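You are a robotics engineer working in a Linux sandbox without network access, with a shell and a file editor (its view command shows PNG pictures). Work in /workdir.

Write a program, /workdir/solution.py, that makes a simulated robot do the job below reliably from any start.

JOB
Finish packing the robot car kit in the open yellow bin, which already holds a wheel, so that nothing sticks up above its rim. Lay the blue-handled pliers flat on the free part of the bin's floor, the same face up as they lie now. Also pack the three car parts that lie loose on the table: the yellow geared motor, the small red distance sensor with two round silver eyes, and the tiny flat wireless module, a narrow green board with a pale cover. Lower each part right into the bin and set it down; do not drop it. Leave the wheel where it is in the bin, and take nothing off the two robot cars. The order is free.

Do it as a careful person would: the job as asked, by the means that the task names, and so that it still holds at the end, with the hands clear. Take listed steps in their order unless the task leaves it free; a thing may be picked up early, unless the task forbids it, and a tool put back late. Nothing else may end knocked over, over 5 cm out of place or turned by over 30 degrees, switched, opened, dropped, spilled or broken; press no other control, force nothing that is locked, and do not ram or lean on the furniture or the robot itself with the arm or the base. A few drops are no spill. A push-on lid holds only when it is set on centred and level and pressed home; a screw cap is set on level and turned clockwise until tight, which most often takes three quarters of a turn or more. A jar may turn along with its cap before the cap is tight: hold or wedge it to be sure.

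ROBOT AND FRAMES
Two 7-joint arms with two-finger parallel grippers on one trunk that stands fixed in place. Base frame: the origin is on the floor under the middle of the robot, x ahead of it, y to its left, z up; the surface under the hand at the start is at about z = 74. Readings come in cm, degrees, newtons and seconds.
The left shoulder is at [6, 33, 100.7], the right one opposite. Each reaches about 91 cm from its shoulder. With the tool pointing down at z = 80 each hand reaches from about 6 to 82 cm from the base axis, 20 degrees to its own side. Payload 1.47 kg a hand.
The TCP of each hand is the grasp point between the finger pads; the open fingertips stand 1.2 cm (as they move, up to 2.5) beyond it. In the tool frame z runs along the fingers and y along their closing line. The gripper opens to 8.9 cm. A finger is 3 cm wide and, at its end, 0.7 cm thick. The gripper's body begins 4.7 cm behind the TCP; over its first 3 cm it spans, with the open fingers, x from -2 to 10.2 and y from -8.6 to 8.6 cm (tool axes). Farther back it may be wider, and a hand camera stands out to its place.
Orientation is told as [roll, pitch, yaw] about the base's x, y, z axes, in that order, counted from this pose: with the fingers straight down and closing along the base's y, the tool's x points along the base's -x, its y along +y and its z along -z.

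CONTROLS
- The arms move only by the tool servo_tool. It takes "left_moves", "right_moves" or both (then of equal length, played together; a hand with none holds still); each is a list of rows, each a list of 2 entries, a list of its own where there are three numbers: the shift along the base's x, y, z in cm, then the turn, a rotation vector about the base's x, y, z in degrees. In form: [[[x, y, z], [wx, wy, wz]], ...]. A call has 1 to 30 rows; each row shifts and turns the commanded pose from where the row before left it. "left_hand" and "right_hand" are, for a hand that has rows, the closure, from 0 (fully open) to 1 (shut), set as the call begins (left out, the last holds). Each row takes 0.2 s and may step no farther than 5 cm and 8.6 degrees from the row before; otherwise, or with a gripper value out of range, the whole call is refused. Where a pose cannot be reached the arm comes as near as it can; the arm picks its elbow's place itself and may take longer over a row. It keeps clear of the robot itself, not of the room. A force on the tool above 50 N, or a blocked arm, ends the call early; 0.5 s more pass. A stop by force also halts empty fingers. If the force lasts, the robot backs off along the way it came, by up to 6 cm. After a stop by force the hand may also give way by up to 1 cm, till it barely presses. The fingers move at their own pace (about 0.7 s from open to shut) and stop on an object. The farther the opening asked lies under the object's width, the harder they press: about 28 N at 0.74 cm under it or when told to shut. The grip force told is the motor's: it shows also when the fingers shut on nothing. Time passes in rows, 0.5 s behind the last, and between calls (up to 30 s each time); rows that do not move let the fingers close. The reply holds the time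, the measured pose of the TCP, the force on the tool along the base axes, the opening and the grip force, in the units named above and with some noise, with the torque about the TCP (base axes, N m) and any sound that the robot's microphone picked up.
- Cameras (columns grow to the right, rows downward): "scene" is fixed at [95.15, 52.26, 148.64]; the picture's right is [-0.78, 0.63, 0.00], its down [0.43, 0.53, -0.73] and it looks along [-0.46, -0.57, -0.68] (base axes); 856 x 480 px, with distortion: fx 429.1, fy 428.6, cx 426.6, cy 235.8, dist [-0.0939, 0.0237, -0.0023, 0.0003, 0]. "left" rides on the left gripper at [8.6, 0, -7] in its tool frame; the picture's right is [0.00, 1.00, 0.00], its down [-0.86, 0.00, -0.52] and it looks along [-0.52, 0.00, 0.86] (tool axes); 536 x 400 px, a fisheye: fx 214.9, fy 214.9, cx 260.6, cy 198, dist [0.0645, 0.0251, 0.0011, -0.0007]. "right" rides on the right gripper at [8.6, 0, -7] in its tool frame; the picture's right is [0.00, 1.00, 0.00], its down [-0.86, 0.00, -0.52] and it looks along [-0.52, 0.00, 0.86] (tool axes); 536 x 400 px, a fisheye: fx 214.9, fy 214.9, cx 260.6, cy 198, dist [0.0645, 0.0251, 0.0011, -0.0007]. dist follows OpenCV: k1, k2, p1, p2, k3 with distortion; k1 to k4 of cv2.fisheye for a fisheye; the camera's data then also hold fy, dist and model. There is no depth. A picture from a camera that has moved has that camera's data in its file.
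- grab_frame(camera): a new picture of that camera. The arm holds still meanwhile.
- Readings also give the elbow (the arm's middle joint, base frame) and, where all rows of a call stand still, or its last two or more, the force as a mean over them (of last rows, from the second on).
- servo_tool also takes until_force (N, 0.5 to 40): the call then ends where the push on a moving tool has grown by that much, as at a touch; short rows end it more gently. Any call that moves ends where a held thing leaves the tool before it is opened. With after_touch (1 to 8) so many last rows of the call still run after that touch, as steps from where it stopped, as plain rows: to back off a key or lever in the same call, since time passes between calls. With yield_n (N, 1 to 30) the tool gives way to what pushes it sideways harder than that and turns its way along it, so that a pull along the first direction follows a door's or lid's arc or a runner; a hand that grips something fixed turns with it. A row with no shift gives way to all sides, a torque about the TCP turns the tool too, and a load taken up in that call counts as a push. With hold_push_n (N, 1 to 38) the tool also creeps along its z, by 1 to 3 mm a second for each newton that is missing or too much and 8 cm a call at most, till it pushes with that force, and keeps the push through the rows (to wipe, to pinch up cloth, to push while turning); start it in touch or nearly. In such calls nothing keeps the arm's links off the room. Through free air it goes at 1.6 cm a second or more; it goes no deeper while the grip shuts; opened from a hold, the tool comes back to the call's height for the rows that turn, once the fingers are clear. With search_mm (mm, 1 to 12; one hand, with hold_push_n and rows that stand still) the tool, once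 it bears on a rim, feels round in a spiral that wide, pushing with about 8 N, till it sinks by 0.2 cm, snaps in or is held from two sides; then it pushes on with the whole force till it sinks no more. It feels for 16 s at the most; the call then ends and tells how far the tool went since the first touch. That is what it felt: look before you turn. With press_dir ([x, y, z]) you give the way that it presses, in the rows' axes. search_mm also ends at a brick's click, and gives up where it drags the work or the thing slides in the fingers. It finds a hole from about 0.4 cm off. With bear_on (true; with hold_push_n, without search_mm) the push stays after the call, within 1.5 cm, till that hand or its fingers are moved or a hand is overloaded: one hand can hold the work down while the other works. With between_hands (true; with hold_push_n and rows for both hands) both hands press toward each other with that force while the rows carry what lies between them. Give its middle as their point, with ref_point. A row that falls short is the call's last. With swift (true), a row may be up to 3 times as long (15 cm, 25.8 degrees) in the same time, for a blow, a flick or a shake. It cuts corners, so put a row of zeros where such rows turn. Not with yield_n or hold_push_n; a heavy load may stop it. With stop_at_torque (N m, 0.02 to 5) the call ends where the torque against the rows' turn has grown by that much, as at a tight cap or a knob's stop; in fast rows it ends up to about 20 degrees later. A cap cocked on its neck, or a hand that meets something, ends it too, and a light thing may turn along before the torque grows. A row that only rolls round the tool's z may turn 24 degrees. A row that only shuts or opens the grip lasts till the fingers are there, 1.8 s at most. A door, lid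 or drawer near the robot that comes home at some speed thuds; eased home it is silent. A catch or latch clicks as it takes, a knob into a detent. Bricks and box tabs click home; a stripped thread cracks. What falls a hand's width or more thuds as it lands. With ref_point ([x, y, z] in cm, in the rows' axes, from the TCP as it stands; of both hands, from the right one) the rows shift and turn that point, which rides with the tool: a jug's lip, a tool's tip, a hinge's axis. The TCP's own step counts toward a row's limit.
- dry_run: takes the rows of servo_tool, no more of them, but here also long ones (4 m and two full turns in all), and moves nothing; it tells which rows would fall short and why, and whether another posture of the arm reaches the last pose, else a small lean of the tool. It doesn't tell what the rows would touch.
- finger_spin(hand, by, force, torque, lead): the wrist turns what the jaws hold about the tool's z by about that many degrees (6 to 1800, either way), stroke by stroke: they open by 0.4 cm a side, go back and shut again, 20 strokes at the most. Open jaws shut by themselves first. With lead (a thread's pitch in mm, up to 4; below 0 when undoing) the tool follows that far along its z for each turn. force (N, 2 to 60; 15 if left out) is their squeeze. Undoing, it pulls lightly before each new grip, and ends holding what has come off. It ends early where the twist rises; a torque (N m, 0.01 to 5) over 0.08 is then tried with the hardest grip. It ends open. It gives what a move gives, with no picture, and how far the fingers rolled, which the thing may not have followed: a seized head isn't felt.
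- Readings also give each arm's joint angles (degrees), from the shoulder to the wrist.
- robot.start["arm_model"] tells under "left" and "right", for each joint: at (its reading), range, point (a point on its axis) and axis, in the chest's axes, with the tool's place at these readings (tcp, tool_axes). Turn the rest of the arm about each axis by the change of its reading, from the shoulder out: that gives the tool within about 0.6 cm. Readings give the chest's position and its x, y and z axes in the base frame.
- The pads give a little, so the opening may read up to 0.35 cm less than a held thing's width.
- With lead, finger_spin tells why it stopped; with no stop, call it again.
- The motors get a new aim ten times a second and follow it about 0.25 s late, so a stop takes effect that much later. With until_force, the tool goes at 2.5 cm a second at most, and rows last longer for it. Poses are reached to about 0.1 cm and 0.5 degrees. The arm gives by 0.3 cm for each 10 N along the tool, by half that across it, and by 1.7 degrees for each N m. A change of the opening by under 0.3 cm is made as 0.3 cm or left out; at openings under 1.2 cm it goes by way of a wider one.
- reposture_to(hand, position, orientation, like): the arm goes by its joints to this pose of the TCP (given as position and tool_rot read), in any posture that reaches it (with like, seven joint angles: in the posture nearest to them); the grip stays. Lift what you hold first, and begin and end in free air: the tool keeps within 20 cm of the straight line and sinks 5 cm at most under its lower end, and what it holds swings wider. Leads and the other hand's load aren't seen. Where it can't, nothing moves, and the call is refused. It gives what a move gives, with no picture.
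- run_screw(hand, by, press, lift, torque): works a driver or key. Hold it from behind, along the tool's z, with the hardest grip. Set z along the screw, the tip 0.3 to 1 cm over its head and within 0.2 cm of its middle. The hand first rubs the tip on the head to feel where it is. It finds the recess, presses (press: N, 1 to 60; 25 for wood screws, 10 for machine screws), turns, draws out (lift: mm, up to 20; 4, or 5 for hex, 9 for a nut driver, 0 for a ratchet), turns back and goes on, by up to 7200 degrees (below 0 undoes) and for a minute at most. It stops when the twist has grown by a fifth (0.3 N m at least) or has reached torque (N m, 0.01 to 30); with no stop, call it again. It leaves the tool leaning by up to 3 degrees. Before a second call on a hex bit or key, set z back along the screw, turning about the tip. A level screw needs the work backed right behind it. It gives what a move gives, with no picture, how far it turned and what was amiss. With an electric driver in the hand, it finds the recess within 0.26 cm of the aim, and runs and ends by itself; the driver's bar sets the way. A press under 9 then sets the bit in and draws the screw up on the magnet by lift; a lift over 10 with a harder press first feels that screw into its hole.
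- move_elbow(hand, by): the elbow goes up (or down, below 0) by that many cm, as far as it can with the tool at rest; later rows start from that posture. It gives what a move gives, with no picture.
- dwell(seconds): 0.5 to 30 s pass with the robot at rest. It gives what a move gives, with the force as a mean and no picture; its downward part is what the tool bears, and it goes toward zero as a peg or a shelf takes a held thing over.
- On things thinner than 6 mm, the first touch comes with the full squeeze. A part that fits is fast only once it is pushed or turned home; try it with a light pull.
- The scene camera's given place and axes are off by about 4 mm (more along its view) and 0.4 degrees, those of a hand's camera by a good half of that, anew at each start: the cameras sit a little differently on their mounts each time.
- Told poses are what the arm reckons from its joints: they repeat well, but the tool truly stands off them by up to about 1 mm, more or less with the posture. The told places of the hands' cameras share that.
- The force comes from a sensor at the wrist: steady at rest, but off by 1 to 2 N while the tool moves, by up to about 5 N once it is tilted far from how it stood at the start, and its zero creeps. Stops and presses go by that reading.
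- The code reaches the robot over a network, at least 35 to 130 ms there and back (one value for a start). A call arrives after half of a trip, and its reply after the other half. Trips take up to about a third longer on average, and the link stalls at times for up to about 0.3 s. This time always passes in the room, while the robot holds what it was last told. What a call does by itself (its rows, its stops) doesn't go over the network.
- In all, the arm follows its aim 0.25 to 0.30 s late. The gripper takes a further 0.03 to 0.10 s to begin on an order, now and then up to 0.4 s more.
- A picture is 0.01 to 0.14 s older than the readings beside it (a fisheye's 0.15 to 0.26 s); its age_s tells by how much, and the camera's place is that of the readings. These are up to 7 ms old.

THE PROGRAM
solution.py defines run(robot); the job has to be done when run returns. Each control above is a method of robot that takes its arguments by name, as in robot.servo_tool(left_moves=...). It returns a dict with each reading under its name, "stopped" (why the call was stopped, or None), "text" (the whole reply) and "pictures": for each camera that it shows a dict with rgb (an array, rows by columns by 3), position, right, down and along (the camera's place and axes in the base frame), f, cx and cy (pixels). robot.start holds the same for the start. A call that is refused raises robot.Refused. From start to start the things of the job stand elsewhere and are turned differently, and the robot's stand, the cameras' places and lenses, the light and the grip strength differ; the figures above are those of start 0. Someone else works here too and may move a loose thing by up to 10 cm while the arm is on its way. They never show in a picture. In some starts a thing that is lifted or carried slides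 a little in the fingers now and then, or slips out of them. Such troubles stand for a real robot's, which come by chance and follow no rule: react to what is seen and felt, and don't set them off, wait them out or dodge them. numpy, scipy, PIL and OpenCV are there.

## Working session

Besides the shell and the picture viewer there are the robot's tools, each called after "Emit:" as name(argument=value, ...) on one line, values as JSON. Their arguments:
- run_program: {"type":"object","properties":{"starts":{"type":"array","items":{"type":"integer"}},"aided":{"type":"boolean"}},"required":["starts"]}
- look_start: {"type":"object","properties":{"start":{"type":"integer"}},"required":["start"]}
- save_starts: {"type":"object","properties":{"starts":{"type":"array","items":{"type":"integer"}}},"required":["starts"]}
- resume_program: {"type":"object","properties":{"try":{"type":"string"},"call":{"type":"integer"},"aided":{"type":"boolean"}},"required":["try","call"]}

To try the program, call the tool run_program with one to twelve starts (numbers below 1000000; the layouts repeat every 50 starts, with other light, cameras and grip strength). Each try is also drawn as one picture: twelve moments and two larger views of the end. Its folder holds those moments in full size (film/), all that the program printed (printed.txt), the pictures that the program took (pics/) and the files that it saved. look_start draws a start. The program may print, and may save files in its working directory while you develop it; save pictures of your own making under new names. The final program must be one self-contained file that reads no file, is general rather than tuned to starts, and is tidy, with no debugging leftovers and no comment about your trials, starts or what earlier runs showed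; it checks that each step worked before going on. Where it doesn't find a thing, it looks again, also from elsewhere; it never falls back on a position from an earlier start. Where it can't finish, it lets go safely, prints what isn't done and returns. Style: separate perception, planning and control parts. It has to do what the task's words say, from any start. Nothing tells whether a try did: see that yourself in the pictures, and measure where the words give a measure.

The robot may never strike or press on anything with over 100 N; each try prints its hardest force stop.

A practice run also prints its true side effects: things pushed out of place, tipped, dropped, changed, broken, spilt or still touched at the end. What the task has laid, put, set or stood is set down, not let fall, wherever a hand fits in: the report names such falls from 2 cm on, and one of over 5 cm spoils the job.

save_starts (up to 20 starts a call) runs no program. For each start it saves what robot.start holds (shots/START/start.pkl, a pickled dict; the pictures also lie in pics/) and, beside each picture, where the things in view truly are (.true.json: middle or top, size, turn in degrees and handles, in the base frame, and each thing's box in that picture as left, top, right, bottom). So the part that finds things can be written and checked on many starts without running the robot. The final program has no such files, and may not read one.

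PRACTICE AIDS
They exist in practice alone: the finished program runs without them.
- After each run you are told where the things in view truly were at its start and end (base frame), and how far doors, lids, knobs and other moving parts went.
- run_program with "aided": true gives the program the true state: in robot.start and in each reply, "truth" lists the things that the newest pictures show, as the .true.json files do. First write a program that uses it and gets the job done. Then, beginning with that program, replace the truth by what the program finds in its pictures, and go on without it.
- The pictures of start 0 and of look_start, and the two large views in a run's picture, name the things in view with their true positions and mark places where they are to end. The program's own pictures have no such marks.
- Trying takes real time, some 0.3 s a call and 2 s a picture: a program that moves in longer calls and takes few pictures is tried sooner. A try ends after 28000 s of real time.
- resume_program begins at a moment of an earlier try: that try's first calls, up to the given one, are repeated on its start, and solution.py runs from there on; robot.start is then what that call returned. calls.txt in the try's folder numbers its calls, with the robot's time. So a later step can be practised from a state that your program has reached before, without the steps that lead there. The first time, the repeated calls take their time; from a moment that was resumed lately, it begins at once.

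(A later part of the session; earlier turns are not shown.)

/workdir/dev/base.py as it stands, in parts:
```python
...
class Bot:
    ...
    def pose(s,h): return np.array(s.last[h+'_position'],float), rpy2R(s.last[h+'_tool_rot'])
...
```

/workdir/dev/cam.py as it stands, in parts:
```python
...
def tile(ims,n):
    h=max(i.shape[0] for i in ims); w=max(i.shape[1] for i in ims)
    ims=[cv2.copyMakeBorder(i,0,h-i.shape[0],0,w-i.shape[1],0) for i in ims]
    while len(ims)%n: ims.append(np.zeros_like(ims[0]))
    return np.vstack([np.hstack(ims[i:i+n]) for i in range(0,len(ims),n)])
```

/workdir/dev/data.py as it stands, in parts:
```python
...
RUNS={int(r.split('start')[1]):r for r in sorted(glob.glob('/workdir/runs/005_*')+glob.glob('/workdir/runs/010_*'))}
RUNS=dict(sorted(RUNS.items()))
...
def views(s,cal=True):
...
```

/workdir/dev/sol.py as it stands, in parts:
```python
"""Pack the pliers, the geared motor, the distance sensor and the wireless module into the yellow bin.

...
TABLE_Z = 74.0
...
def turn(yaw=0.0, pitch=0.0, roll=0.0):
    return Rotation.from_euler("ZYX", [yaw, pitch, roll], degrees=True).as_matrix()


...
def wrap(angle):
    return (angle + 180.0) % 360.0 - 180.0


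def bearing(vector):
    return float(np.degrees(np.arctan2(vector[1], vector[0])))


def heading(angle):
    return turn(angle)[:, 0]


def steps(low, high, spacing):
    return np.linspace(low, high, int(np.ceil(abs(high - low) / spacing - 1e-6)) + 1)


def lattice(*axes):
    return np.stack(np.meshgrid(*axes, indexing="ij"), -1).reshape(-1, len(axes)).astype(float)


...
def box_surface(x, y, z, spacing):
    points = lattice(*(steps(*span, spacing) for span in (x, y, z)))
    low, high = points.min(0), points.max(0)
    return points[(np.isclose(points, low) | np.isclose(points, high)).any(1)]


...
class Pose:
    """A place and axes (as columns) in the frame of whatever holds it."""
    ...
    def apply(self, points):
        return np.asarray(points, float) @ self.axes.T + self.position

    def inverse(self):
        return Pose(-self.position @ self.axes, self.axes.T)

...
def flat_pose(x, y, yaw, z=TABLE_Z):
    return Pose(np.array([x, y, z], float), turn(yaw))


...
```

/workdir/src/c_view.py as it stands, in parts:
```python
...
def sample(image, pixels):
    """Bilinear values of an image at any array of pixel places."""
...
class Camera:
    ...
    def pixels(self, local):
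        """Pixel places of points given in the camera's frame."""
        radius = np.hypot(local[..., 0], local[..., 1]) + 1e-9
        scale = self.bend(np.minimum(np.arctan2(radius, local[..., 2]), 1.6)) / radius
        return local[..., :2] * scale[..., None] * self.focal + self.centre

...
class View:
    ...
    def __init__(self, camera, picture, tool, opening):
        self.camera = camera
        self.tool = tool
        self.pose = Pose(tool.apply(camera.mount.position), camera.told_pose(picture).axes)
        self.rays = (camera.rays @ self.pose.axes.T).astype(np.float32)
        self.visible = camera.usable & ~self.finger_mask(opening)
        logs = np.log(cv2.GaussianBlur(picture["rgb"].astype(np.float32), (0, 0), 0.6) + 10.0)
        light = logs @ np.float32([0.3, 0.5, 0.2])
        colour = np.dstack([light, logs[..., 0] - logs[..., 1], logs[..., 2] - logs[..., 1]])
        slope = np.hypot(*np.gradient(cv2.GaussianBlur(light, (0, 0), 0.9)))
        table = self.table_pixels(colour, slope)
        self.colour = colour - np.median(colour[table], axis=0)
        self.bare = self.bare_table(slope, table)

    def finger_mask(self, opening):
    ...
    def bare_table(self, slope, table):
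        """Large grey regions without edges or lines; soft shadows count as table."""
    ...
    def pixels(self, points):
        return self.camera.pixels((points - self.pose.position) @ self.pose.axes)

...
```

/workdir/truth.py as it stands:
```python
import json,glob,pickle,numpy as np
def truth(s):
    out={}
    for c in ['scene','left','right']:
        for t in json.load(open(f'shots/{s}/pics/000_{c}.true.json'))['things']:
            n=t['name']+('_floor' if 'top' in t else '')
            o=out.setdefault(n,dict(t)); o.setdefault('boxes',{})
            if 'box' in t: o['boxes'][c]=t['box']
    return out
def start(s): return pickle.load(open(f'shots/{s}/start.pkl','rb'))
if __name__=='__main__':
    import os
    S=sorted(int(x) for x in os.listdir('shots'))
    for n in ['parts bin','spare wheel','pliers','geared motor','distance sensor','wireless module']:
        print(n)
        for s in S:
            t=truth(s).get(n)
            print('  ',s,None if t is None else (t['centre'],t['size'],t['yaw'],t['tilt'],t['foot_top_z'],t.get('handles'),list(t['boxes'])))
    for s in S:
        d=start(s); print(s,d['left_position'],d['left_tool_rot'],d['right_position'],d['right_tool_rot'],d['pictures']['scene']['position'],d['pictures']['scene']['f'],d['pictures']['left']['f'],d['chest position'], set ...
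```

View /workdir/pics/a.png

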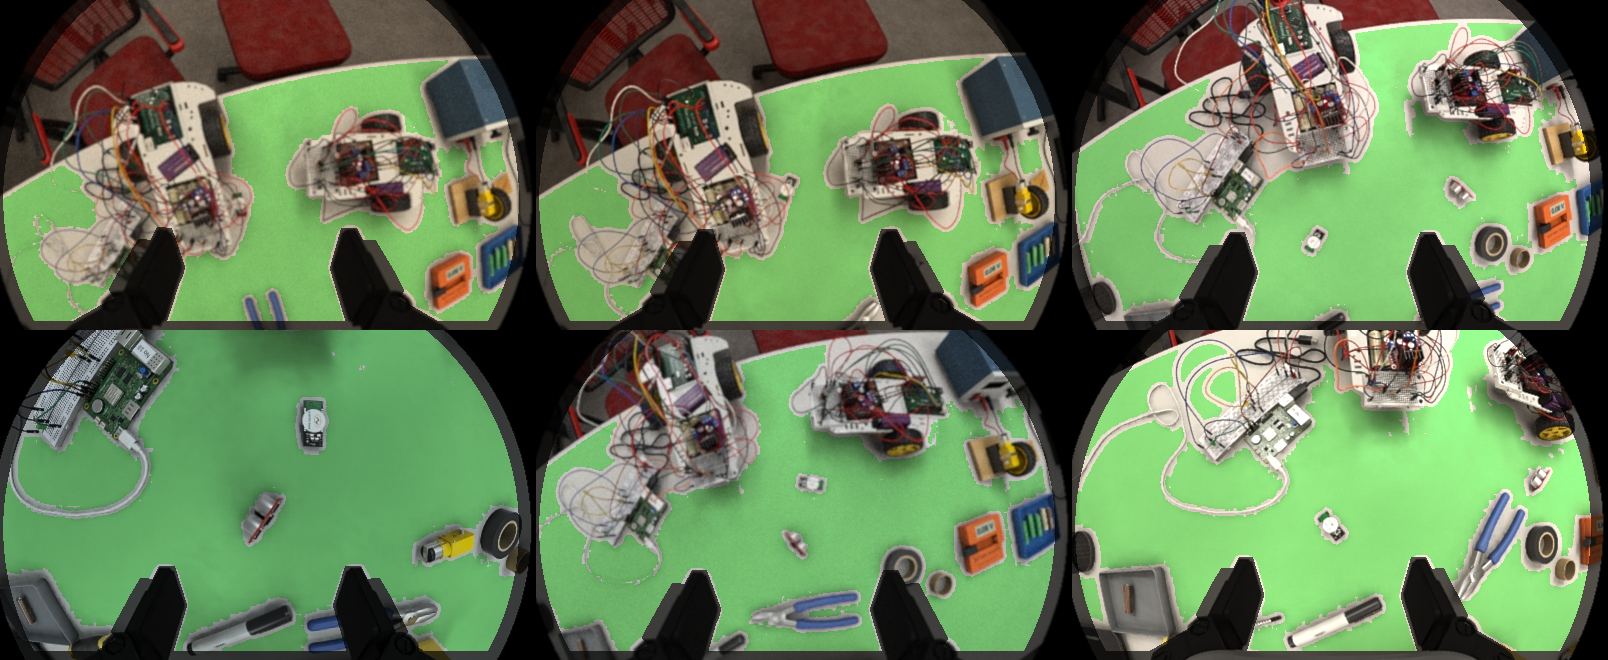

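```bash
cd /workdir; cat > /tmp/v.py <<'E'
import sys; sys.path.insert(0,'dev')
from data import *
def crop(v,F,z,hu,hv,res):
    P=lattice(np.arange(hv,-hv,-res),np.arange(-hu,hu,res)); n=len(np.arange(hv,-hv,-res))
    W=F.apply(np.c_[P[:,1],P[:,0],np.full(len(P),z)])
    im=sample(np.ascontiguousarray(v.rgb[...,::-1]),v.pixels(W)).reshape(n,-1,3).copy()
    for a in range(-int(hu),int(hu)+1):
        for b in range(-int(hv),int(hv)+1): cv2.circle(im,(int((a+hu)/res),int((hv-b)/res)),1 if a or b else 2,(255,0,255),-1)
    c=F.inverse().apply(v.pose.position); cv2.putText(im,'%d %d %d'%tuple(c),(2,12),0,.45,(0,0,255))
    return im
rows={'sensor':[],'module':[],'motor':[]}
for s in RUNS:
    V=views(s); T=truth(s)
    for k,n,dy,z in(('sensor','distance sensor',0,1.2),('module','wireless module',-12,.3),('motor','geared motor',90,2.0)):
        for v in V:
            if v.tag=='low_'+k and len(rows[k])<10:
                t=T[n]; rows[k].append(crop(v,flat_pose(*t['centre'][:2],t['yaw']+dy),z,4,2.5,.025))
out=[]
for k in rows: out+= (rows[k]+[rows[k][0]*0]*10)[:10 if k=='sensor' else 5]
cv2.imwrite('pics/a.png',tile(out,5))
E
python3 /tmp/v.py
```

```text
(no output)
```

View /workdir/pics/a.png

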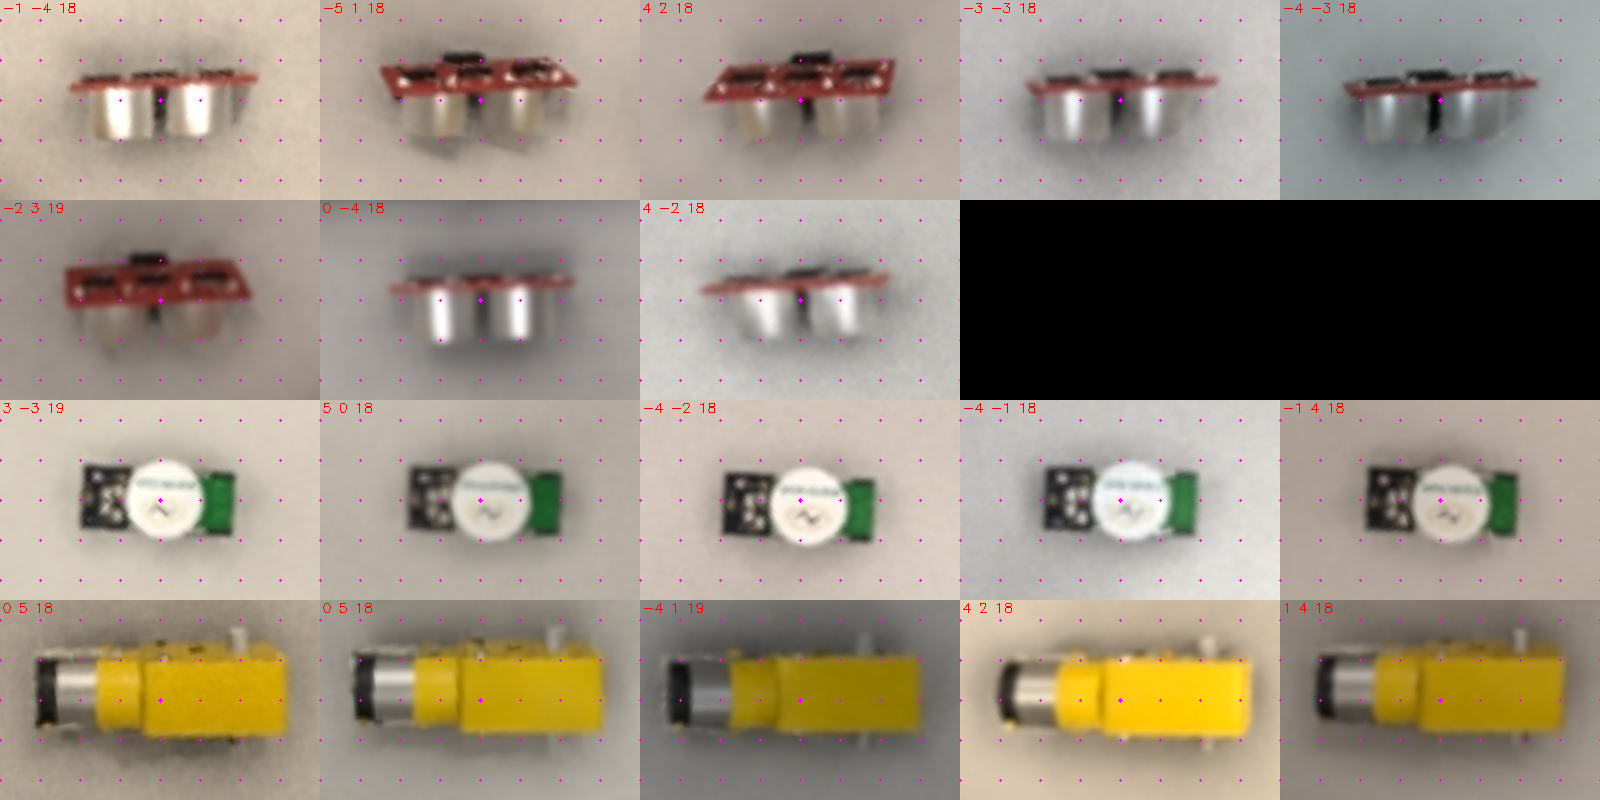

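```bash
cd /workdir; cat > src/bb_things.py <<'E'

@dataclass
class Block:
    colour: str
    pose: Pose
    half: np.ndarray

    def distance(self, points):
        """Signed distance of points from the block."""
        beyond = np.abs(self.pose.inverse().apply(points)) - self.half
        return np.linalg.norm(np.maximum(beyond, 0), axis=-1) + np.minimum(beyond.max(-1), 0)


def block(colour, x, y, z):
    spans = np.array([x, y, z], float)
    return Block(colour, Pose(spans.mean(1), np.eye(3)), np.ptp(spans, axis=1) / 2)


def bar(colour, a, b, width, height):
    """A block lying along the level line from a to b."""
    a, b = np.array(a, float), np.array(b, float)
    return Block(colour, Pose(np.r_[(a + b) / 2, 0.0], turn(bearing(b - a))),
                 np.array([np.linalg.norm(b - a), width, height]) / 2)


@dataclass
class Site:
    """A place to pinch a thing, in its own frame: the line to close along and the width met there."""
    point: tuple
    across: tuple
    width: float
    play: float
    cost: float = 0.0


@dataclass(eq=False)
class Kind:
    """A thing to pack: coloured blocks about its middle, with x along its length."""
    name: str
    blocks: list
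    key_colour: str
    key_points: list
    key_area: tuple
    rolls: tuple
    sites: list
    grain: float

    def points(self, spacing=0.6):
        return np.vstack([part.pose.apply(box_surface(*np.c_[-part.half, part.half], spacing)) for part in self.blocks])

    def distance(self, points):
        return np.min([part.distance(points) for part in self.blocks], axis=0)

    def resting(self, x, y, yaw, roll, floor=TABLE_Z):
        """Its pose when it lies on a level surface, rolled about its length."""
        axes = turn(yaw, 0, roll)
        return Pose(np.array([x, y, floor - (self.points(20.0) @ axes[2]).min()]), axes)


PLIERS = Kind(
    "pliers",
    [part for side in (1, -1) for part in (
        bar("blue", (-8.5, 2.0 * side), (-2.6, 2.0 * side), 1.25, 1.3),
        bar("blue", (-2.6, 2.0 * side), (1.5, 1.4 * side), 1.3, 1.3),
        bar("metal", (1.5, 1.35 * side), (3.8, 0.5 * side), 0.8, 0.9))]
    + [block("metal", (3.5, 6.2), (-1.15, 1.15), (-0.8, 0.5)), block("metal", (6.2, 8.6), (-0.65, 0.65), (-0.4, 0.4))],
    "blue", [(-3.5, 1.9, 0), (-3.5, -1.9, 0), (-3.5, 0, 0)], (4.0, 45.0), (0,),
    [Site((along, 1.92 * side, 0), (0.1 * side, 1, 0), 1.44, 0.5, cost)
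     for side in (1, -1) for along, cost in ((-2.0, 0.0), (-3.2, 0.4))], 0.25)
MOTOR = Kind(
    "geared motor",
    [block("yellow", (-0.4, 3.15), (-0.92, 0.92), (-1.1, 1.1)), block("yellow", (-1.55, -0.4), (-0.9, 0.9), (-0.9, 0.9)),
     block("metal", (-2.6, -1.55), (-0.75, 0.75), (-0.9, 0.9)), block("dark", (-3.1, -2.6), (-0.75, 0.75), (-0.85, 0.85))],
    "yellow", [(0.8, 0, 0)], (4.0, 22.0), (0, 90),
    [], 0.15)
SENSOR = Kind(
    "distance sensor",
    [block("red", (-2.25, 2.25), (0.3, 0.5), (-1.05, 1.05))]
    + [block("metal", (middle - 0.72, middle + 0.72), (-0.95, 0.3), (-0.7, 0.7)) for middle in (-1.0, 1.0)]
    + [block("dark", (middle - 0.45, middle + 0.45), (0.5, 0.62), (-0.2, 0.2)) for middle in (-1.45, 0.0, 1.45)],
    "red", [(0, 0.4, 0)], (0.3, 14.0), (17, 90, -90),
    [], 0.12)
MODULE = Kind(
    "wireless module",
    [block("dark", (-1.9, -0.8), (-0.78, 0.78), (-0.25, 0.0)), block("pale", (-0.8, 1.1), (-0.8, 0.8), (-0.25, 0.15)),
     block("green", (1.1, 1.87), (-0.78, 0.78), (-0.25, -0.05))],
    "green", [(1.5, 0, 0)], (0.2, 3.5), (0,),
    [], 0.12)
KINDS = (PLIERS, MOTOR, SENSOR, MODULE)

E
cat > src/d_match.py <<'E'

def ramp(value, low, high):
    return np.clip((value - low) / (high - low), 0.0, 1.0)


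def likeness(name, colour):
    """How well colours (light, red minus green, blue minus green; logs, relative to the ground) fit a name."""
    light, red, blue = colour[..., 0], colour[..., 1], colour[..., 2]
    if name == "blue":
        return ramp(blue - red, 0.15, 0.6) * ramp(blue, 0.05, 0.2)
    if name == "yellow":
        return ramp(-blue, 0.3, 1.1) * ramp(red, 0.6, 0.4)
    if name == "red":
        return ramp(red, 0.08, 0.45) * ramp(blue, -0.45, -0.2)
    if name == "green":
        return ramp(-red, 0.06, 0.4) * ramp(blue, 0.05, -0.08) * ramp(light, -0.1, -0.4)
    grey = ramp(np.maximum(np.abs(red), np.abs(blue)), 0.45, 0.12)
    if name == "dark":
        return ramp(light, -0.3, -0.85) * (0.3 + 0.7 * grey)
    if name == "metal":
        return grey
    return grey * ramp(light, -0.75, -0.2)


@dataclass
class Sighting:
    kind: Kind
    pose: Pose
    score: float


class Matcher:
    """Finds one kind of thing by laying its outline, as each camera would see it, over the pictures."""

    def __init__(self, kind):
        self.kind = kind
        self.outlines = {}

    def outline(self, direction):
        """The points seen along a direction in the thing's frame, by colour; None holds those just around it."""
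        key = tuple(np.round(6 * direction / np.linalg.norm(direction)).astype(int))
        if key not in self.outlines:
            self.outlines[key] = self.cast(np.array(key) / np.linalg.norm(key) + [1e-4, 2e-4, 3e-4])
        return self.outlines[key]

    def cast(self, direction):
        kind = self.kind
        first = np.array([1.0, 0, 0]) - direction * direction[0]
        first /= np.linalg.norm(first)
        plane = np.array([first, np.cross(direction, first)])
        spans = np.abs(kind.points(20.0) @ plane.T).max(0) + 4 * kind.grain
        across = [steps(-span, span, kind.grain) for span in spans]
        origins = lattice(*across) @ plane
        depths = []
        for part in kind.blocks:
            start, run = part.pose.inverse().apply(origins), direction @ part.pose.axes
            ends = np.array([(-part.half - start) / run, (part.half - start) / run])
            enter, leave = ends.min(0).max(1), ends.max(0).min(1)
            depths.append(np.where(enter < leave, enter, np.inf))
        depth, colours = np.min(depths, axis=0), np.array([part.colour for part in kind.blocks])[np.argmin(depths, axis=0)]
        hit = np.isfinite(depth)
        around = ndimage.binary_dilation(hit.reshape(len(across[0]), -1), iterations=3).ravel() & ~hit
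        groups = {name: (origins + np.where(hit, depth, 0)[:, None] * direction)[hit & (colours == name)]
                  for name in sorted(set(colours[hit]))}
        return {None: origins[around], **{name: points for name, points in groups.items() if len(points) > 3}}

    def scores(self, view, poses, on_table=True, thinning=1):
        """The fit (0 to 1) of nearly alike poses in one view, and the share of the thing that is in sight."""
        groups = self.outline((poses[0].position - view.pose.position) @ poses[0].axes)
        groups = {name: points[::thinning if len(points) > 12 * thinning else 1] for name, points in groups.items()}
        points = np.einsum("kij,nj->kni", np.array([pose.axes for pose in poses]), np.vstack(list(groups.values())))
        values = sample(view.layers, view.pixels(points + np.array([pose.position for pose in poses])[:, None]))
        parts = dict(zip(groups, np.split(values, np.cumsum([len(group) for group in groups.values()])[:-1], axis=1)))
        around = parts[None]
        weight = around[..., 3] * (likeness("metal", around) + 0.01) + 1e-6
        ground = (around[..., 0] * weight).sum(1) / weight.sum(1)
        total, count = 0.0, 0.0
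        for name, part in parts.items():
            colour = part[..., :3] - np.outer(ground, [1, 0, 0])[:, None]
            if name is not None:
                fit = likeness(name, colour)
            elif on_table:
                fit = likeness("pale", colour) * (1 - likeness(self.kind.key_colour, colour))
            else:
                fit = 1 - likeness(self.kind.key_colour, colour)
            seen = part[..., 3] > 0.99
            power = {None: 2.0, "metal": 0.5}.get(name, 1.0)
            total += power * np.log(((fit * seen).sum(1) + 0.3) / (seen.sum(1) + 1.0))
            count += power
        if self.kind.key_colour not in groups:
            total, count = total + np.log(0.2), count + 1
        return np.exp(total / count), (values[:, around.shape[1]:, 3] > 0.99).mean(1)

E
python3 - <<'E'
s=open('/workdir/src/c_view.py').read()
s=s.replace("        self.bare = self.bare_table(slope, table)\n","        self.layers = np.dstack([self.colour, self.visible]).astype(np.float32)\n        self.bare = self.bare_table(slope, table)\n")
open('/workdir/src/c_view.py','w').write(s)
E
cat > build.sh <<'E'
#!/bin/bash
cd /workdir; export LC_ALL=C; cat src/[a-z]*_*.py > ${1:-dev/sol.py}
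E
./build.sh
cat >> dev/data.py <<'E'
def truepose(t):
    n=t['name']; x,y=t['centre'][:2]
    if n=='pliers':
        p=np.array([x,y,0])+0.78*heading(t['yaw']+90); return PLIERS.resting(p[0],p[1],t['yaw'],0)
    if n=='geared motor': return MOTOR.resting(x,y,t['yaw']+90,0)
    if n=='distance sensor': return SENSOR.resting(x,y,t['yaw']+3,17)
    return MODULE.resting(x,y,t['yaw']-14,0)
E
cat > /tmp/v.py <<'E'
import sys; sys.path.insert(0,'dev')
from data import *
np.set_printoptions(precision=2,suppress=True,linewidth=150)
M={k:Matcher(k) for k in KINDS}; D={}; SC={}
for s in RUNS:
    V=views(s); T=truth(s)
    for k in KINDS:
        P=truepose(T[k.name])
        for v in V:
            d=np.linalg.norm(P.position-v.pose.position)
            sc,vis=M[k].scores(v,[P])
            if vis[0]<.9 or d>45 or (s==7 and k is MODULE): continue
            tag='near' if d<25 else 'far'
            SC.setdefault((k.name,tag),[]).append(sc[0])
            g=M[k].outline((P.position-v.pose.position)@P.axes); L0=None
            for n,p in g.items():
                c=sample(v.colour,v.pixels(P.apply(p)))
                if n is None: L0=c[:,0].mean()
                c[:,0]-=L0
                D.setdefault((k.name,str(n),tag),[]).append(np.r_[np.median(c,0),likeness(n or 'pale',c).mean()])
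for k in sorted(D): print(k,np.percentile(D[k],10,axis=0),np.percentile(D[k],50,axis=0),np.percentile(D[k],90,axis=0))
for k in SC: print(k,len(SC[k]),np.percentile(SC[k],[0,10,50,90]))
E
python3 /tmp/v.py
```

```text
('distance sensor', 'None', 'far') [ 0.01  0.01 -0.    0.84] [0.07 0.01 0.   0.93] [0.17 0.03 0.01 0.97]
('distance sensor', 'None', 'near') [ 0.02  0.   -0.    0.86] [ 0.07  0.01 -0.    0.93] [0.1  0.01 0.   0.96]
('distance sensor', 'dark', 'far') [-1.11  0.12 -0.06  0.02] [-0.7   0.37 -0.03  0.28] [-0.2   0.63 -0.    0.39]
('distance sensor', 'dark', 'near') [-0.94  0.22 -0.03  0.11] [-0.55  0.36 -0.03  0.28] [-0.37  0.47 -0.01  0.43]
('distance sensor', 'metal', 'far') [-0.13  0.   -0.02  0.96] [ 0.02  0.01 -0.    1.  ] [0.17 0.04 0.01 1.  ]
('distance sensor', 'metal', 'near') [ 0.02  0.   -0.03  1.  ] [ 0.1   0.01 -0.    1.  ] [ 0.21  0.02 -0.    1.  ]
('distance sensor', 'red', 'far') [-0.72  0.1  -0.03  0.1 ] [-0.31  0.24 -0.01  0.42] [-0.05  0.48  0.    0.74]
('distance sensor', 'red', 'near') [-0.52  0.23 -0.03  0.47] [-0.31  0.33 -0.02  0.63] [-0.04  0.47 -0.01  0.8 ]
('geared motor', 'None', 'far') [-0.    0.01 -0.14  0.63] [ 0.04  0.02 -0.05  0.8 ] [ 0.12  0.04 -0.02  0.88]
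('geared motor', 'None', 'near') [ 0.01  0.01 -0.03  0.83] [ 0.01  0.01 -0.02  0.87] [ 0.03  0.01 -0.02  0.91]
('geared motor', 'dark', 'far') [-0.65 -0.   -0.06  0.05] [-0.39  0.01 -0.03  0.33] [-0.1   0.02 -0.01  0.58]
('geared motor', 'dark', 'near') [-0.78  0.   -0.03  0.46] [-0.73  0.01 -0.02  0.55] [-0.55  0.01 -0.02  0.62]
('geared motor', 'metal', 'far') [-0.15  0.   -0.15  0.64] [ 0.01  0.01 -0.05  0.9 ] [ 0.21  0.04 -0.02  0.98]
('geared motor', 'metal', 'near') [-0.06  0.   -0.04  0.79] [ 0.04  0.01 -0.03  0.88] [ 0.09  0.02 -0.03  0.93]
('geared motor', 'yellow', 'far') [-0.09  0.1  -1.54  0.66] [-0.    0.13 -1.19  0.74] [ 0.08  0.14 -0.96  0.89]
('geared motor', 'yellow', 'near') [-0.06  0.13 -1.88  0.83] [-0.06  0.15 -1.82  0.85] [-0.04  0.15 -1.63  0.87]
('pliers', 'None', 'far') [ 0.02 -0.01  0.    0.8 ] [ 0.05 -0.    0.01  0.9 ] [ 0.11 -0.    0.01  0.95]
('pliers', 'None', 'near') [ 0.09 -0.    0.    0.87] [ 0.11 -0.    0.    0.87] [ 0.12 -0.    0.    0.87]
('pliers', 'blue', 'far') [-0.42 -0.23  0.33  0.59] [-0.34 -0.2   0.38  0.69] [-0.23 -0.16  0.42  0.85]
('pliers', 'blue', 'near') [-0.3  -0.23  0.42  0.68] [-0.29 -0.23  0.42  0.68] [-0.29 -0.22  0.42  0.68]
('pliers', 'metal', 'far') [-0.17 -0.02 -0.01  0.97] [ 0.1  -0.01  0.02  1.  ] [0.27 0.   0.03 1.  ]
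('pliers', 'metal', 'near') [-0.03 -0.01  0.    0.99] [ 0.04 -0.01  0.01  0.99] [ 0.1  -0.01  0.01  1.  ]
('wireless module', 'None', 'far') [ 0.01 -0.01 -0.    0.88] [ 0.03 -0.01 -0.    0.94] [0.1  0.   0.01 0.98]
('wireless module', 'None', 'near') [ 0.01 -0.01 -0.    0.9 ] [ 0.04 -0.01  0.    0.95] [ 0.08 -0.    0.01  0.98]
('wireless module', 'dark', 'far') [-0.61 -0.02 -0.02  0.03] [-0.35  0.   -0.    0.26] [-0.01  0.03  0.02  0.51]
('wireless module', 'dark', 'near') [-0.78 -0.01 -0.01  0.42] [-0.65  0.01  0.    0.54] [-0.52  0.01  0.02  0.66]
('wireless module', 'green', 'far') [-0.57 -0.39 -0.3   0.02] [-0.39 -0.19 -0.16  0.41] [-0.09 -0.06 -0.05  0.66]
('wireless module', 'green', 'near') [-0.78 -0.69 -0.47  0.63] [-0.6  -0.46 -0.35  0.74] [-0.42 -0.4  -0.26  0.83]
('wireless module', 'pale', 'far') [ 0.15 -0.04 -0.01  0.83] [ 0.28 -0.03  0.    0.97] [ 0.35 -0.    0.01  1.  ]
('wireless module', 'pale', 'near') [ 0.29 -0.03  0.    0.93] [ 0.33 -0.02  0.    0.96] [ 0.4  -0.02  0.01  0.98]
('pliers', 'far') 103 [0.42 0.77 0.84 0.9 ]
('geared motor', 'far') 77 [0.26 0.46 0.64 0.71]
('geared motor', 'near') 5 [0.75 0.75 0.77 0.8 ]
('distance sensor', 'far') 122 [0.18 0.32 0.6  0.69]
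('distance sensor', 'near') 10 [0.48 0.51 0.67 0.72]
('wireless module', 'far') 99 [0.08 0.25 0.6  0.74]
('wireless module', 'near') 10 [0.65 0.7  0.8  0.85]
('pliers', 'near') 2 [0.83 0.84 0.85 0.86]
```

```bash
cd /workdir; python3 - <<'E'
s=open('src/bb_things.py').read()
s=s.replace('''
    + [block("dark", (middle - 0.45, middle + 0.45), (0.5, 0.62), (-0.2, 0.2)) for middle in (-1.45, 0.0, 1.45)],''',',')
s=s.replace('block("pale"','block("white"')
open('src/bb_things.py','w').write(s)
s=open('src/d_match.py').read()
s=s.replace("ramp(light, -0.3, -0.85)","ramp(light, -0.1, -0.7)")
s=s.replace("ramp(blue - red, 0.15, 0.6)","ramp(blue - red, 0.12, 0.55)")
s=s.replace("ramp(-red, 0.06, 0.4) * ramp(blue, 0.05, -0.08) * ramp(light, -0.1, -0.4)","ramp(-red, 0.04, 0.35) * ramp(blue, 0.05, -0.08) * ramp(light, 0.0, -0.3)")
s=s.replace('''        return grey
''','''        return grey
    if name == "white":
        return grey * ramp(light, -0.2, 0.2)
''')
s=s.replace("ramp(light, -0.75, -0.2)","ramp(light, -0.6, -0.1)")
s+='''    def seeds(self, view):
        """Where on the table patches of the thing's own colour and about its size are seen."""
        kind = self.kind
        mask = (likeness(kind.key_colour, view.colour) > 0.45) & view.visible & (view.rays[..., 2] < -0.3)
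        count, labels, stats, _ = cv2.connectedComponentsWithStats(mask.astype(np.uint8))
        if count < 2:
            return []
        places = view.ground(mask, -kind.points(20.0)[:, 2].min())
        sizes = stats[1:, cv2.CC_STAT_AREA]
        middles = np.array([np.bincount(labels[mask], axis)[1:] for axis in places.T]).T / sizes[:, None]
        ranges = np.linalg.norm(middles - view.pose.position, axis=1)
        areas = sizes * (ranges / view.camera.focal[0]) ** 2
        return middles[(areas > kind.key_area[0]) & (areas < kind.key_area[1]) & (ranges < 48) & (sizes > 5)]

    def guess(self, view, seed, floor):
        """The best coarse pose in each way of lying that puts the thing's own colour on the seed."""
        kind = self.kind
        shifts = lattice(*[np.array([-2.5, 0, 2.5]) * kind.grain] * 2, [0])
        found = []
        for roll in kind.rolls:
            level = kind.resting(0, 0, 0, roll, floor)
            best = (0.0, None)
            for yaw in range(0, 360, 10 if kind is PLIERS else 20):
                axes = turn(yaw) @ level.axes
                poses = [Pose((seed - axes @ key + shift) * [1, 1, 0] + level.position, axes)
                         for key in kind.key_points for shift in shifts]
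                scores, seen = self.scores(view, poses, floor == TABLE_Z, thinning=5)
                scores = scores * (seen > 0.4)
                if scores.max() > best[0]:
                    best = (scores.max(), poses[int(np.argmax(scores))])
            found.append(Sighting(kind, best[1], best[0]))
        return found

    def joint_scores(self, views, poses, on_table=True):
        return np.mean([self.scores(view, poses, on_table)[0] for view in views], axis=0)

    def best_views(self, views, pose, on_table=True):
        """The two views that bear a pose out best, among those that have it in sight."""
        rated = []
        for view in views:
            if np.linalg.norm(view.pose.position - pose.position) < 50:
                (score,), (seen,) = self.scores(view, [pose], on_table, thinning=2)
                if seen > 0.55:
                    rated.append((score * (0.7 + 0.3 * seen), view))
        return [view for _, view in sorted(rated, key=lambda item: -item[0])[:2]]

    def refine(self, views, pose, on_table=True):
        """Shift and turn a pose on its level until it fits the views best."""
        moves = lattice([0, -1, 1], [0, -1, 1], [0, -1, 1])
        swing = np.degrees(1.5 / self.kind.points(20.0)[:, 0].max())
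        for step in (0.3, 0.15, 0.07, 0.03):
            for _ in range(6):
                poses = [Pose(pose.position + [x, y, 0], turn(swing * yaw) @ pose.axes) for x, y, yaw in moves * step]
                scores = self.joint_scores(views, poses, on_table)
                pose = poses[int(np.argmax(scores))]
                if np.argmax(scores) == 0:
                    break
        return Sighting(self.kind, pose, float(scores.max()))

    def search(self, views, allowed, floor=TABLE_Z):
        """Sightings at allowed places, best first."""
        on_table = floor == TABLE_Z
        guesses = [guess for view in views for seed in self.seeds(view) if allowed(seed)
                   for guess in self.guess(view, seed, floor) if guess.score > 0.3]
        found, tried = [], []
        for guess in sorted(guesses, key=lambda item: -item.score):
            if len(tried) >= 12 or any(alike(guess.pose, other) for other in tried):
                continue
            tried.append(guess.pose)
            chosen = self.best_views(views, guess.pose, on_table)
            if chosen:
                found.append(self.refine(chosen, guess.pose, on_table))
        return sorted(found, key=lambda item: -item.score)


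def alike(a, b, distance=0.8, angle=25.0):
    return (np.linalg.norm(a.position - b.position) < distance
            and np.degrees(Rotation.from_matrix(a.axes @ b.axes.T).magnitude()) < angle)

'''
open('src/d_match.py','w').write(s)
E
./build.sh
cat > dev/t_find.py <<'E'
import sys; sys.path.insert(0,'dev')
from data import *
np.set_printoptions(precision=2,suppress=True,linewidth=150)
M={k:Matcher(k) for k in KINDS}
def err(a,P):
    e=P.inverse()@a; return '%5.2f %5.2f %4.0f %4.0f'%(*((a.position-P.position)@turn(bearing(P.axes[:,0])))[:2],wrap(bearing(a.axes[:,0])-bearing(P.axes[:,0])),Rotation.from_matrix(a.axes).as_euler('ZYX',degrees=True)[2])
for s in ([int(a) for a in sys.argv[1:]] or RUNS):
    V=[v for v in views(s) if v.tag in('survey','start')]; T=truth(s); B=np.array(T['parts bin']['centre'])
    line='%2d'%s; t=time.time()
    for k in KINDS:
        P=truepose(T[k.name])
        F=M[k].search(V,lambda p: 20<p[0]<105 and abs(p[1])<60 and (abs(p[0]-B[0])>7.5 or abs(p[1]-B[1])>12))
        good=[f for f in F if np.linalg.norm(f.pose.position-P.position)<2]; bad=[f for f in F if np.linalg.norm(f.pose.position-P.position)>=3.5]
        line+=' | '+('%.2f %s'%(good[0].score,err(good[0].pose,P)) if good else ' '*26)+' (%.2f)'%(bad[0].score if bad else 0)
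    print(line,'%.0fs'%(time.time()-t))
E
python3 dev/t_find.py
```

```text
 0 | 0.88 -0.03  0.05    1    0 (0.82) | 0.76  0.07 -0.13    0   90 (0.58) | 0.84  0.32  0.22    5   17 (0.72) | 0.67  0.13 -0.05   -2    0 (0.54) 5s
 1 | 0.87 -0.09 -0.14   -0    0 (0.81) | 0.75 -0.07 -0.02   -1   90 (0.58) | 0.65 -0.05 -0.11   -1   17 (0.76) | 0.62  0.18  0.23    0    0 (0.55) 6s
 2 | 0.87  0.13 -0.06    0    0 (0.81) | 0.78  0.22  0.14   -2   90 (0.56) | 0.83  0.33  0.17    2   17 (0.74) | 0.53 -0.25 -0.04   -5    0 (0.52) 4s
 3 | 0.87 -0.20 -0.02   -1    0 (0.83) | 0.74 -0.08  0.18    2   90 (0.58) | 0.76  0.33  0.18   -0   17 (0.75) | 0.77  0.29 -0.07   -0    0 (0.55) 5s
 4 | 0.82  0.09 -0.14    1    0 (0.80) | 0.74  0.10 -0.01   -2   90 (0.56) | 0.86 -0.05  0.35    4   17 (0.74) | 0.78 -0.08 -0.22   -0    0 (0.56) 5s
 6 | 0.88  0.04 -0.02   -0    0 (0.82) | 0.75 -0.22  0.10   -0   90 (0.53) | 0.80  0.24 -0.00   -0   17 (0.69) | 0.80 -0.39 -0.19   -3    0 (0.54) 6s
 7 | 0.85  0.03 -0.04    0    0 (0.55) | 0.62 -0.02  0.10   -3   90 (0.55) | 0.89  0.03  0.38   -2   17 (0.75) |                            (0.54) 6s
 8 | 0.80  0.10  0.03    1    0 (0.55) | 0.62  0.02  0.14    2   90 (0.56) | 0.88  0.01  0.32    1   17 (0.74) | 0.67  0.01 -0.01   -1    0 (0.55) 5s
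12 | 0.85  0.11 -0.43   -1    0 (0.81) | 0.71 -0.03  0.02   -0   90 (0.59) | 0.81 -0.20  0.13   -2   17 (0.70) | 0.74 -0.07 -0.13   -1    0 (0.53) 5s
13 | 0.85  0.12  0.05   -0    0 (0.80) | 0.74  0.04  0.11   -0    0 (0.58) | 0.86 -0.05  0.10    2   17 (0.71) | 0.80  0.24 -0.00   -1    0 (0.47) 6s
14 | 0.82  0.25  0.16    1    0 (0.56) | 0.68  0.05  0.07    0   90 (0.58) | 0.75 -0.08  0.05    2   17 (0.72) | 0.79 -0.16 -0.07   -1    0 (0.57) 5s
15 | 0.86  0.06 -0.05   -0    0 (0.80) | 0.57  0.14 -0.23   -3    0 (0.59) | 0.87 -0.06  0.14   -2   17 (0.78) | 0.68 -0.00 -0.27   -4    0 (0.57) 6s
16 | 0.89  0.16  0.35    0    0 (0.81) | 0.69  0.05 -0.12    1   90 (0.57) | 0.86  0.16 -0.04    0   17 (0.74) | 0.76 -0.01  0.21   -1    0 (0.54) 7s
17 | 0.90  0.10  0.27   -1    0 (0.79) | 0.73  0.03  0.11   -2   90 (0.54) | 0.87  0.10  0.61    1   90 (0.70) | 0.82 -0.11  0.17   -1    0 (0.51) 4s
18 | 0.88  0.03 -0.05    0    0 (0.80) | 0.73  0.05 -0.12    1   90 (0.55) | 0.83  0.04  0.38   -1   17 (0.70) | 0.68 -0.09 -0.12   -2    0 (0.52) 5s
```

```bash
cd /workdir; cat >> dev/data.py <<'E'
def show(M,v,pose,R=40,z=3,txt=''):
    c=v.pixels(pose.position); g=M.outline((pose.position-v.pose.position)@pose.axes)
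    A=np.array([[z,0,(R-c[0])*z],[0,z,(R-c[1])*z]])
    im=cv2.warpAffine(np.ascontiguousarray(v.rgb[...,::-1]),A,(2*R*z,2*R*z),flags=cv2.INTER_CUBIC)
    for q in v.pixels(pose.apply(g[None][::5])): cv2.circle(im,tuple(((q-c+R)*z).round().astype(int)),0,(255,0,255),-1)
    cv2.putText(im,txt,(2,12),0,.45,(0,0,255)); return im
E
cat > /tmp/v.py <<'E'
import sys; sys.path.insert(0,'dev')
from data import *
M={k:Matcher(k) for k in KINDS}; out={k:[] for k in KINDS}
for s in (0,1,4,7,13,15):
    V=[v for v in views(s) if v.tag in('survey','start')]; T=truth(s); B=np.array(T['parts bin']['centre'])
    for k in KINDS:
        P=truepose(T[k.name])
        F=M[k].search(V,lambda p: 20<p[0]<105 and abs(p[1])<60 and (abs(p[0]-B[0])>7.5 or abs(p[1]-B[1])>12))
        bad=[f for f in F if np.linalg.norm(f.pose.position-P.position)>=3.5][0]
        W=M[k].best_views(V,bad.pose)
        out[k].append(show(M[k],W[0],bad.pose,txt='%.2f %d %s'%(bad.score,len(W),(bad.pose.position-B)[:2].round())))
cv2.imwrite('pics/a.png',tile(sum(out.values(),[]),6))
E
python3 /tmp/v.py
```

```text
(no output)
```

View /workdir/pics/a.png

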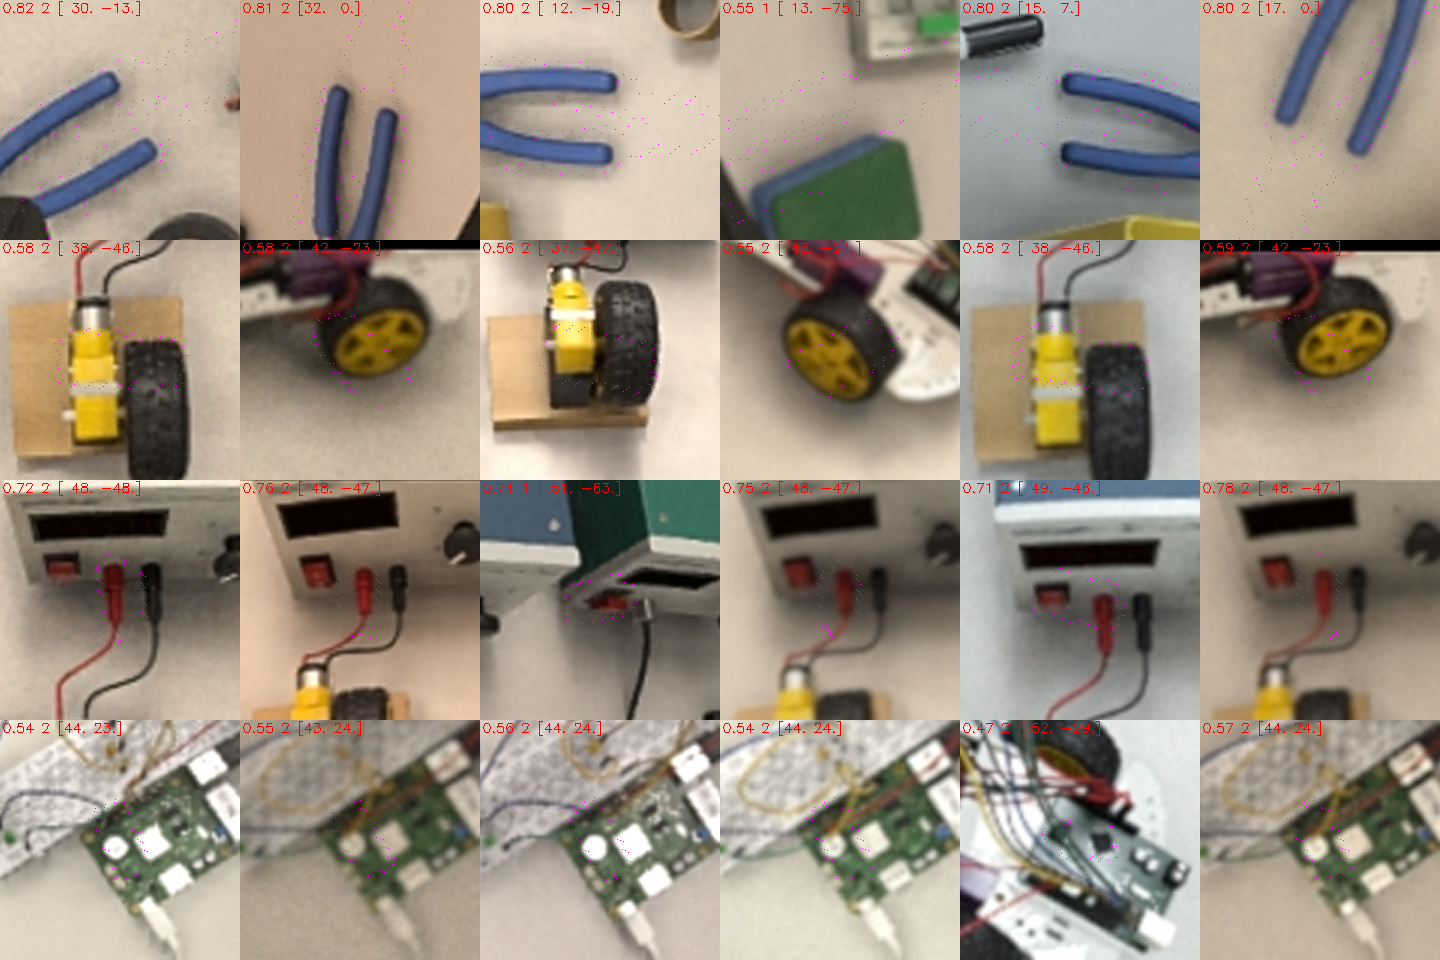

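```bash
cd /workdir; python3 - <<'E'
s=open('src/c_view.py').read()
s=s.replace("        self.layers = np.dstack([self.colour, self.visible]).astype(np.float32)\n        self.bare = self.bare_table(slope, table)\n",
"        self.bare = self.bare_table(slope, table)\n        self.layers = np.dstack([self.colour, self.visible * (1 + self.bare)]).astype(np.float32)\n")
open('src/c_view.py','w').write(s)
s=open('src/bb_things.py').read()
s=s.replace("(4.0, 22.0), (0, 90)","(4.0, 22.0), (0,)")
open('src/bb_things.py','w').write(s)
s=open('src/d_match.py').read()
a=s.index("        hit = np.isfinite(depth)"); b=s.index("    def seeds")
s=s[:a]+'''        hit = np.isfinite(depth)
        apart = ndimage.distance_transform_edt(~hit.reshape(len(across[0]), -1)).ravel() * kind.grain
        surface = origins + np.where(hit, depth, 0)[:, None] * direction
        groups = {"rim": surface[~hit & (apart < 3.1 * kind.grain)], "halo": surface[apart > 1.3][apart[apart > 1.3] < 1.7][::3]}
        groups.update({name: surface[hit & (colours == name)] for name in sorted(set(colours[hit]))})
        return {name: points for name, points in groups.items() if len(points) > 3}

    def scores(self, view, poses, on_table=True, thinning=1):
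        """The fit (0 to 1) of nearly alike poses in one view, and the share of the thing that is in sight."""
        groups = self.outline((poses[0].position - view.pose.position) @ poses[0].axes)
        groups = {name: points[::thinning if len(points) > 12 * thinning else 1] for name, points in groups.items()}
        points = np.vstack(list(groups.values())) @ np.array([pose.axes.T for pose in poses])
        values = sample(view.layers, view.pixels(points + np.array([pose.position for pose in poses])[:, None]))
        ends = np.cumsum([len(group) for group in groups.values()])
        parts = dict(zip(groups, np.split(values, ends[:-1], axis=1)))
        weight = (parts["rim"][..., 3] > 0.99) * (likeness("metal", parts["rim"]) + 0.01) + 1e-6
        ground = (parts["rim"][..., 0] * weight).sum(1) / weight.sum(1)
        total = np.zeros(len(poses)) if self.kind.key_colour in groups else np.full(len(poses), -3.0)
        count = 0.0
        for name, part in parts.items():
            colour = part[..., :3] - np.outer(ground, [1, 0, 0])[:, None]
            seen, bare = part[..., 3] > 0.99, np.maximum(part[..., 3] - 1, 0)
            if name == "halo":
                fit = 0.12 + 0.88 * bare if on_table else 1 - likeness(self.kind.key_colour, colour)
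            elif name == "rim":
                fit = (1 - likeness(self.kind.key_colour, colour)) * (likeness("pale", colour) if on_table else 1)
            else:
                fit = likeness(name, colour) * (1 - 0.9 * bare)
            power = {"rim": 2.0, "halo": 0.7, "metal": 0.7}.get(name, 1.0)
            total += power * np.log(((fit * seen).sum(1) + 0.3) / (seen.sum(1) + 1.0))
            count += power
        return np.exp(total / count), (values[:, ends[1]:, 3] > 0.99).mean(1)

'''+s[b:]
s=s.replace(".max(0) + 4 * kind.grain",".max(0) + 1.8")
s=s.replace("by colour; None holds those just around it","by colour, with a rim and a halo around them")
open('src/d_match.py','w').write(s)
E
sed -i "s/g\[None\]/g['rim']/" dev/data.py
./build.sh; python3 dev/t_find.py
```

```text
 0 | 0.87  0.19  0.15    2    0 (0.46) | 0.77 -0.03 -0.08    0    0 (0.54) | 0.88  0.10 -0.02    2   17 (0.67) | 0.81  0.03 -0.12    1    0 (0.47) 5s
 1 | 0.86 -0.49 -0.11   -0    0 (0.53) | 0.72  0.02 -0.02    0    0 (0.53) | 0.71 -0.04 -0.14   -1   17 (0.62) | 0.59  0.22  0.20    1    0 (0.49) 6s
 2 | 0.89  0.24 -0.11   -0    0 (0.46) | 0.80  0.16  0.10    1    0 (0.55) | 0.85  0.33  0.17    2   17 (0.66) | 0.56 -0.25 -0.04   -5    0 (0.46) 3s
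 3 | 0.87  0.40 -0.03    1    0 (0.54) | 0.73 -0.30  0.18    2    0 (0.53) | 0.83  0.33  0.04    1   17 (0.68) | 0.80  0.28 -0.06   -1    0 (0.47) 4s
 4 | 0.83  0.18  0.09    2    0 (0.51) | 0.75  0.13 -0.00   -2    0 (0.52) | 0.88 -0.02  0.33    4   17 (0.65) | 0.81 -0.09 -0.23   -0    0 (0.50) 4s
 6 | 0.88  0.40 -0.07   -1    0 (0.53) | 0.76 -0.12  0.11    2    0 (0.51) | 0.83  0.18 -0.00   -1   17 (0.66) | 0.82 -0.39 -0.19   -3    0 (0.47) 5s
 7 | 0.87 -0.01 -0.08   -0    0 (0.53) | 0.64  0.04  0.11   -4    0 (0.52) | 0.90  0.04  0.38   -2   17 (0.61) |                            (0.49) 5s
 8 | 0.80  0.09  0.03    2    0 (0.46) | 0.66  0.06  0.10    2    0 (0.51) | 0.90  0.01  0.32    0   17 (0.67) | 0.70  0.04  0.01   -1    0 (0.48) 4s
12 | 0.86  0.29 -0.52   -1    0 (0.60) | 0.72  0.00  0.05   -1    0 (0.51) | 0.84 -0.20  0.13   -2   17 (0.66) | 0.74 -0.06 -0.12   -1    0 (0.50) 4s
13 | 0.85  0.19 -0.03   -1    0 (0.47) | 0.74 -0.01 -0.05    1    0 (0.53) | 0.89 -0.04  0.07    1   17 (0.68) | 0.82  0.24  0.01   -0    0 (0.43) 4s
14 | 0.80  0.06  0.17   -1    0 (0.47) | 0.68 -0.05 -0.09   -2    0 (0.53) | 0.78 -0.12  0.03    1   17 (0.64) | 0.81 -0.14 -0.06   -1    0 (0.51) 4s
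15 | 0.88  0.11 -0.11   -1    0 (0.51) | 0.62  0.11 -0.21   -3    0 (0.53) | 0.89 -0.09  0.16   -3   17 (0.64) | 0.67 -0.00 -0.27   -3    0 (0.51) 5s
16 | 0.90  0.16  0.41    1    0 (0.54) | 0.69  0.13 -0.17    2    0 (0.53) | 0.89  0.21  0.49   -1   90 (0.63) | 0.78 -0.01  0.21   -1    0 (0.48) 5s
17 | 0.87  0.31  0.30   -0    0 (0.46) | 0.73  0.05  0.00   -3    0 (0.53) | 0.83  0.14  0.58   -0   90 (0.66) | 0.84 -0.11  0.17   -1    0 (0.43) 3s
18 | 0.89  0.05 -0.05   -0    0 (0.44) | 0.76 -0.00 -0.10    0    0 (0.53) | 0.86  0.04  0.38   -1   17 (0.66) | 0.72 -0.09 -0.12   -2    0 (0.48) 4s
```

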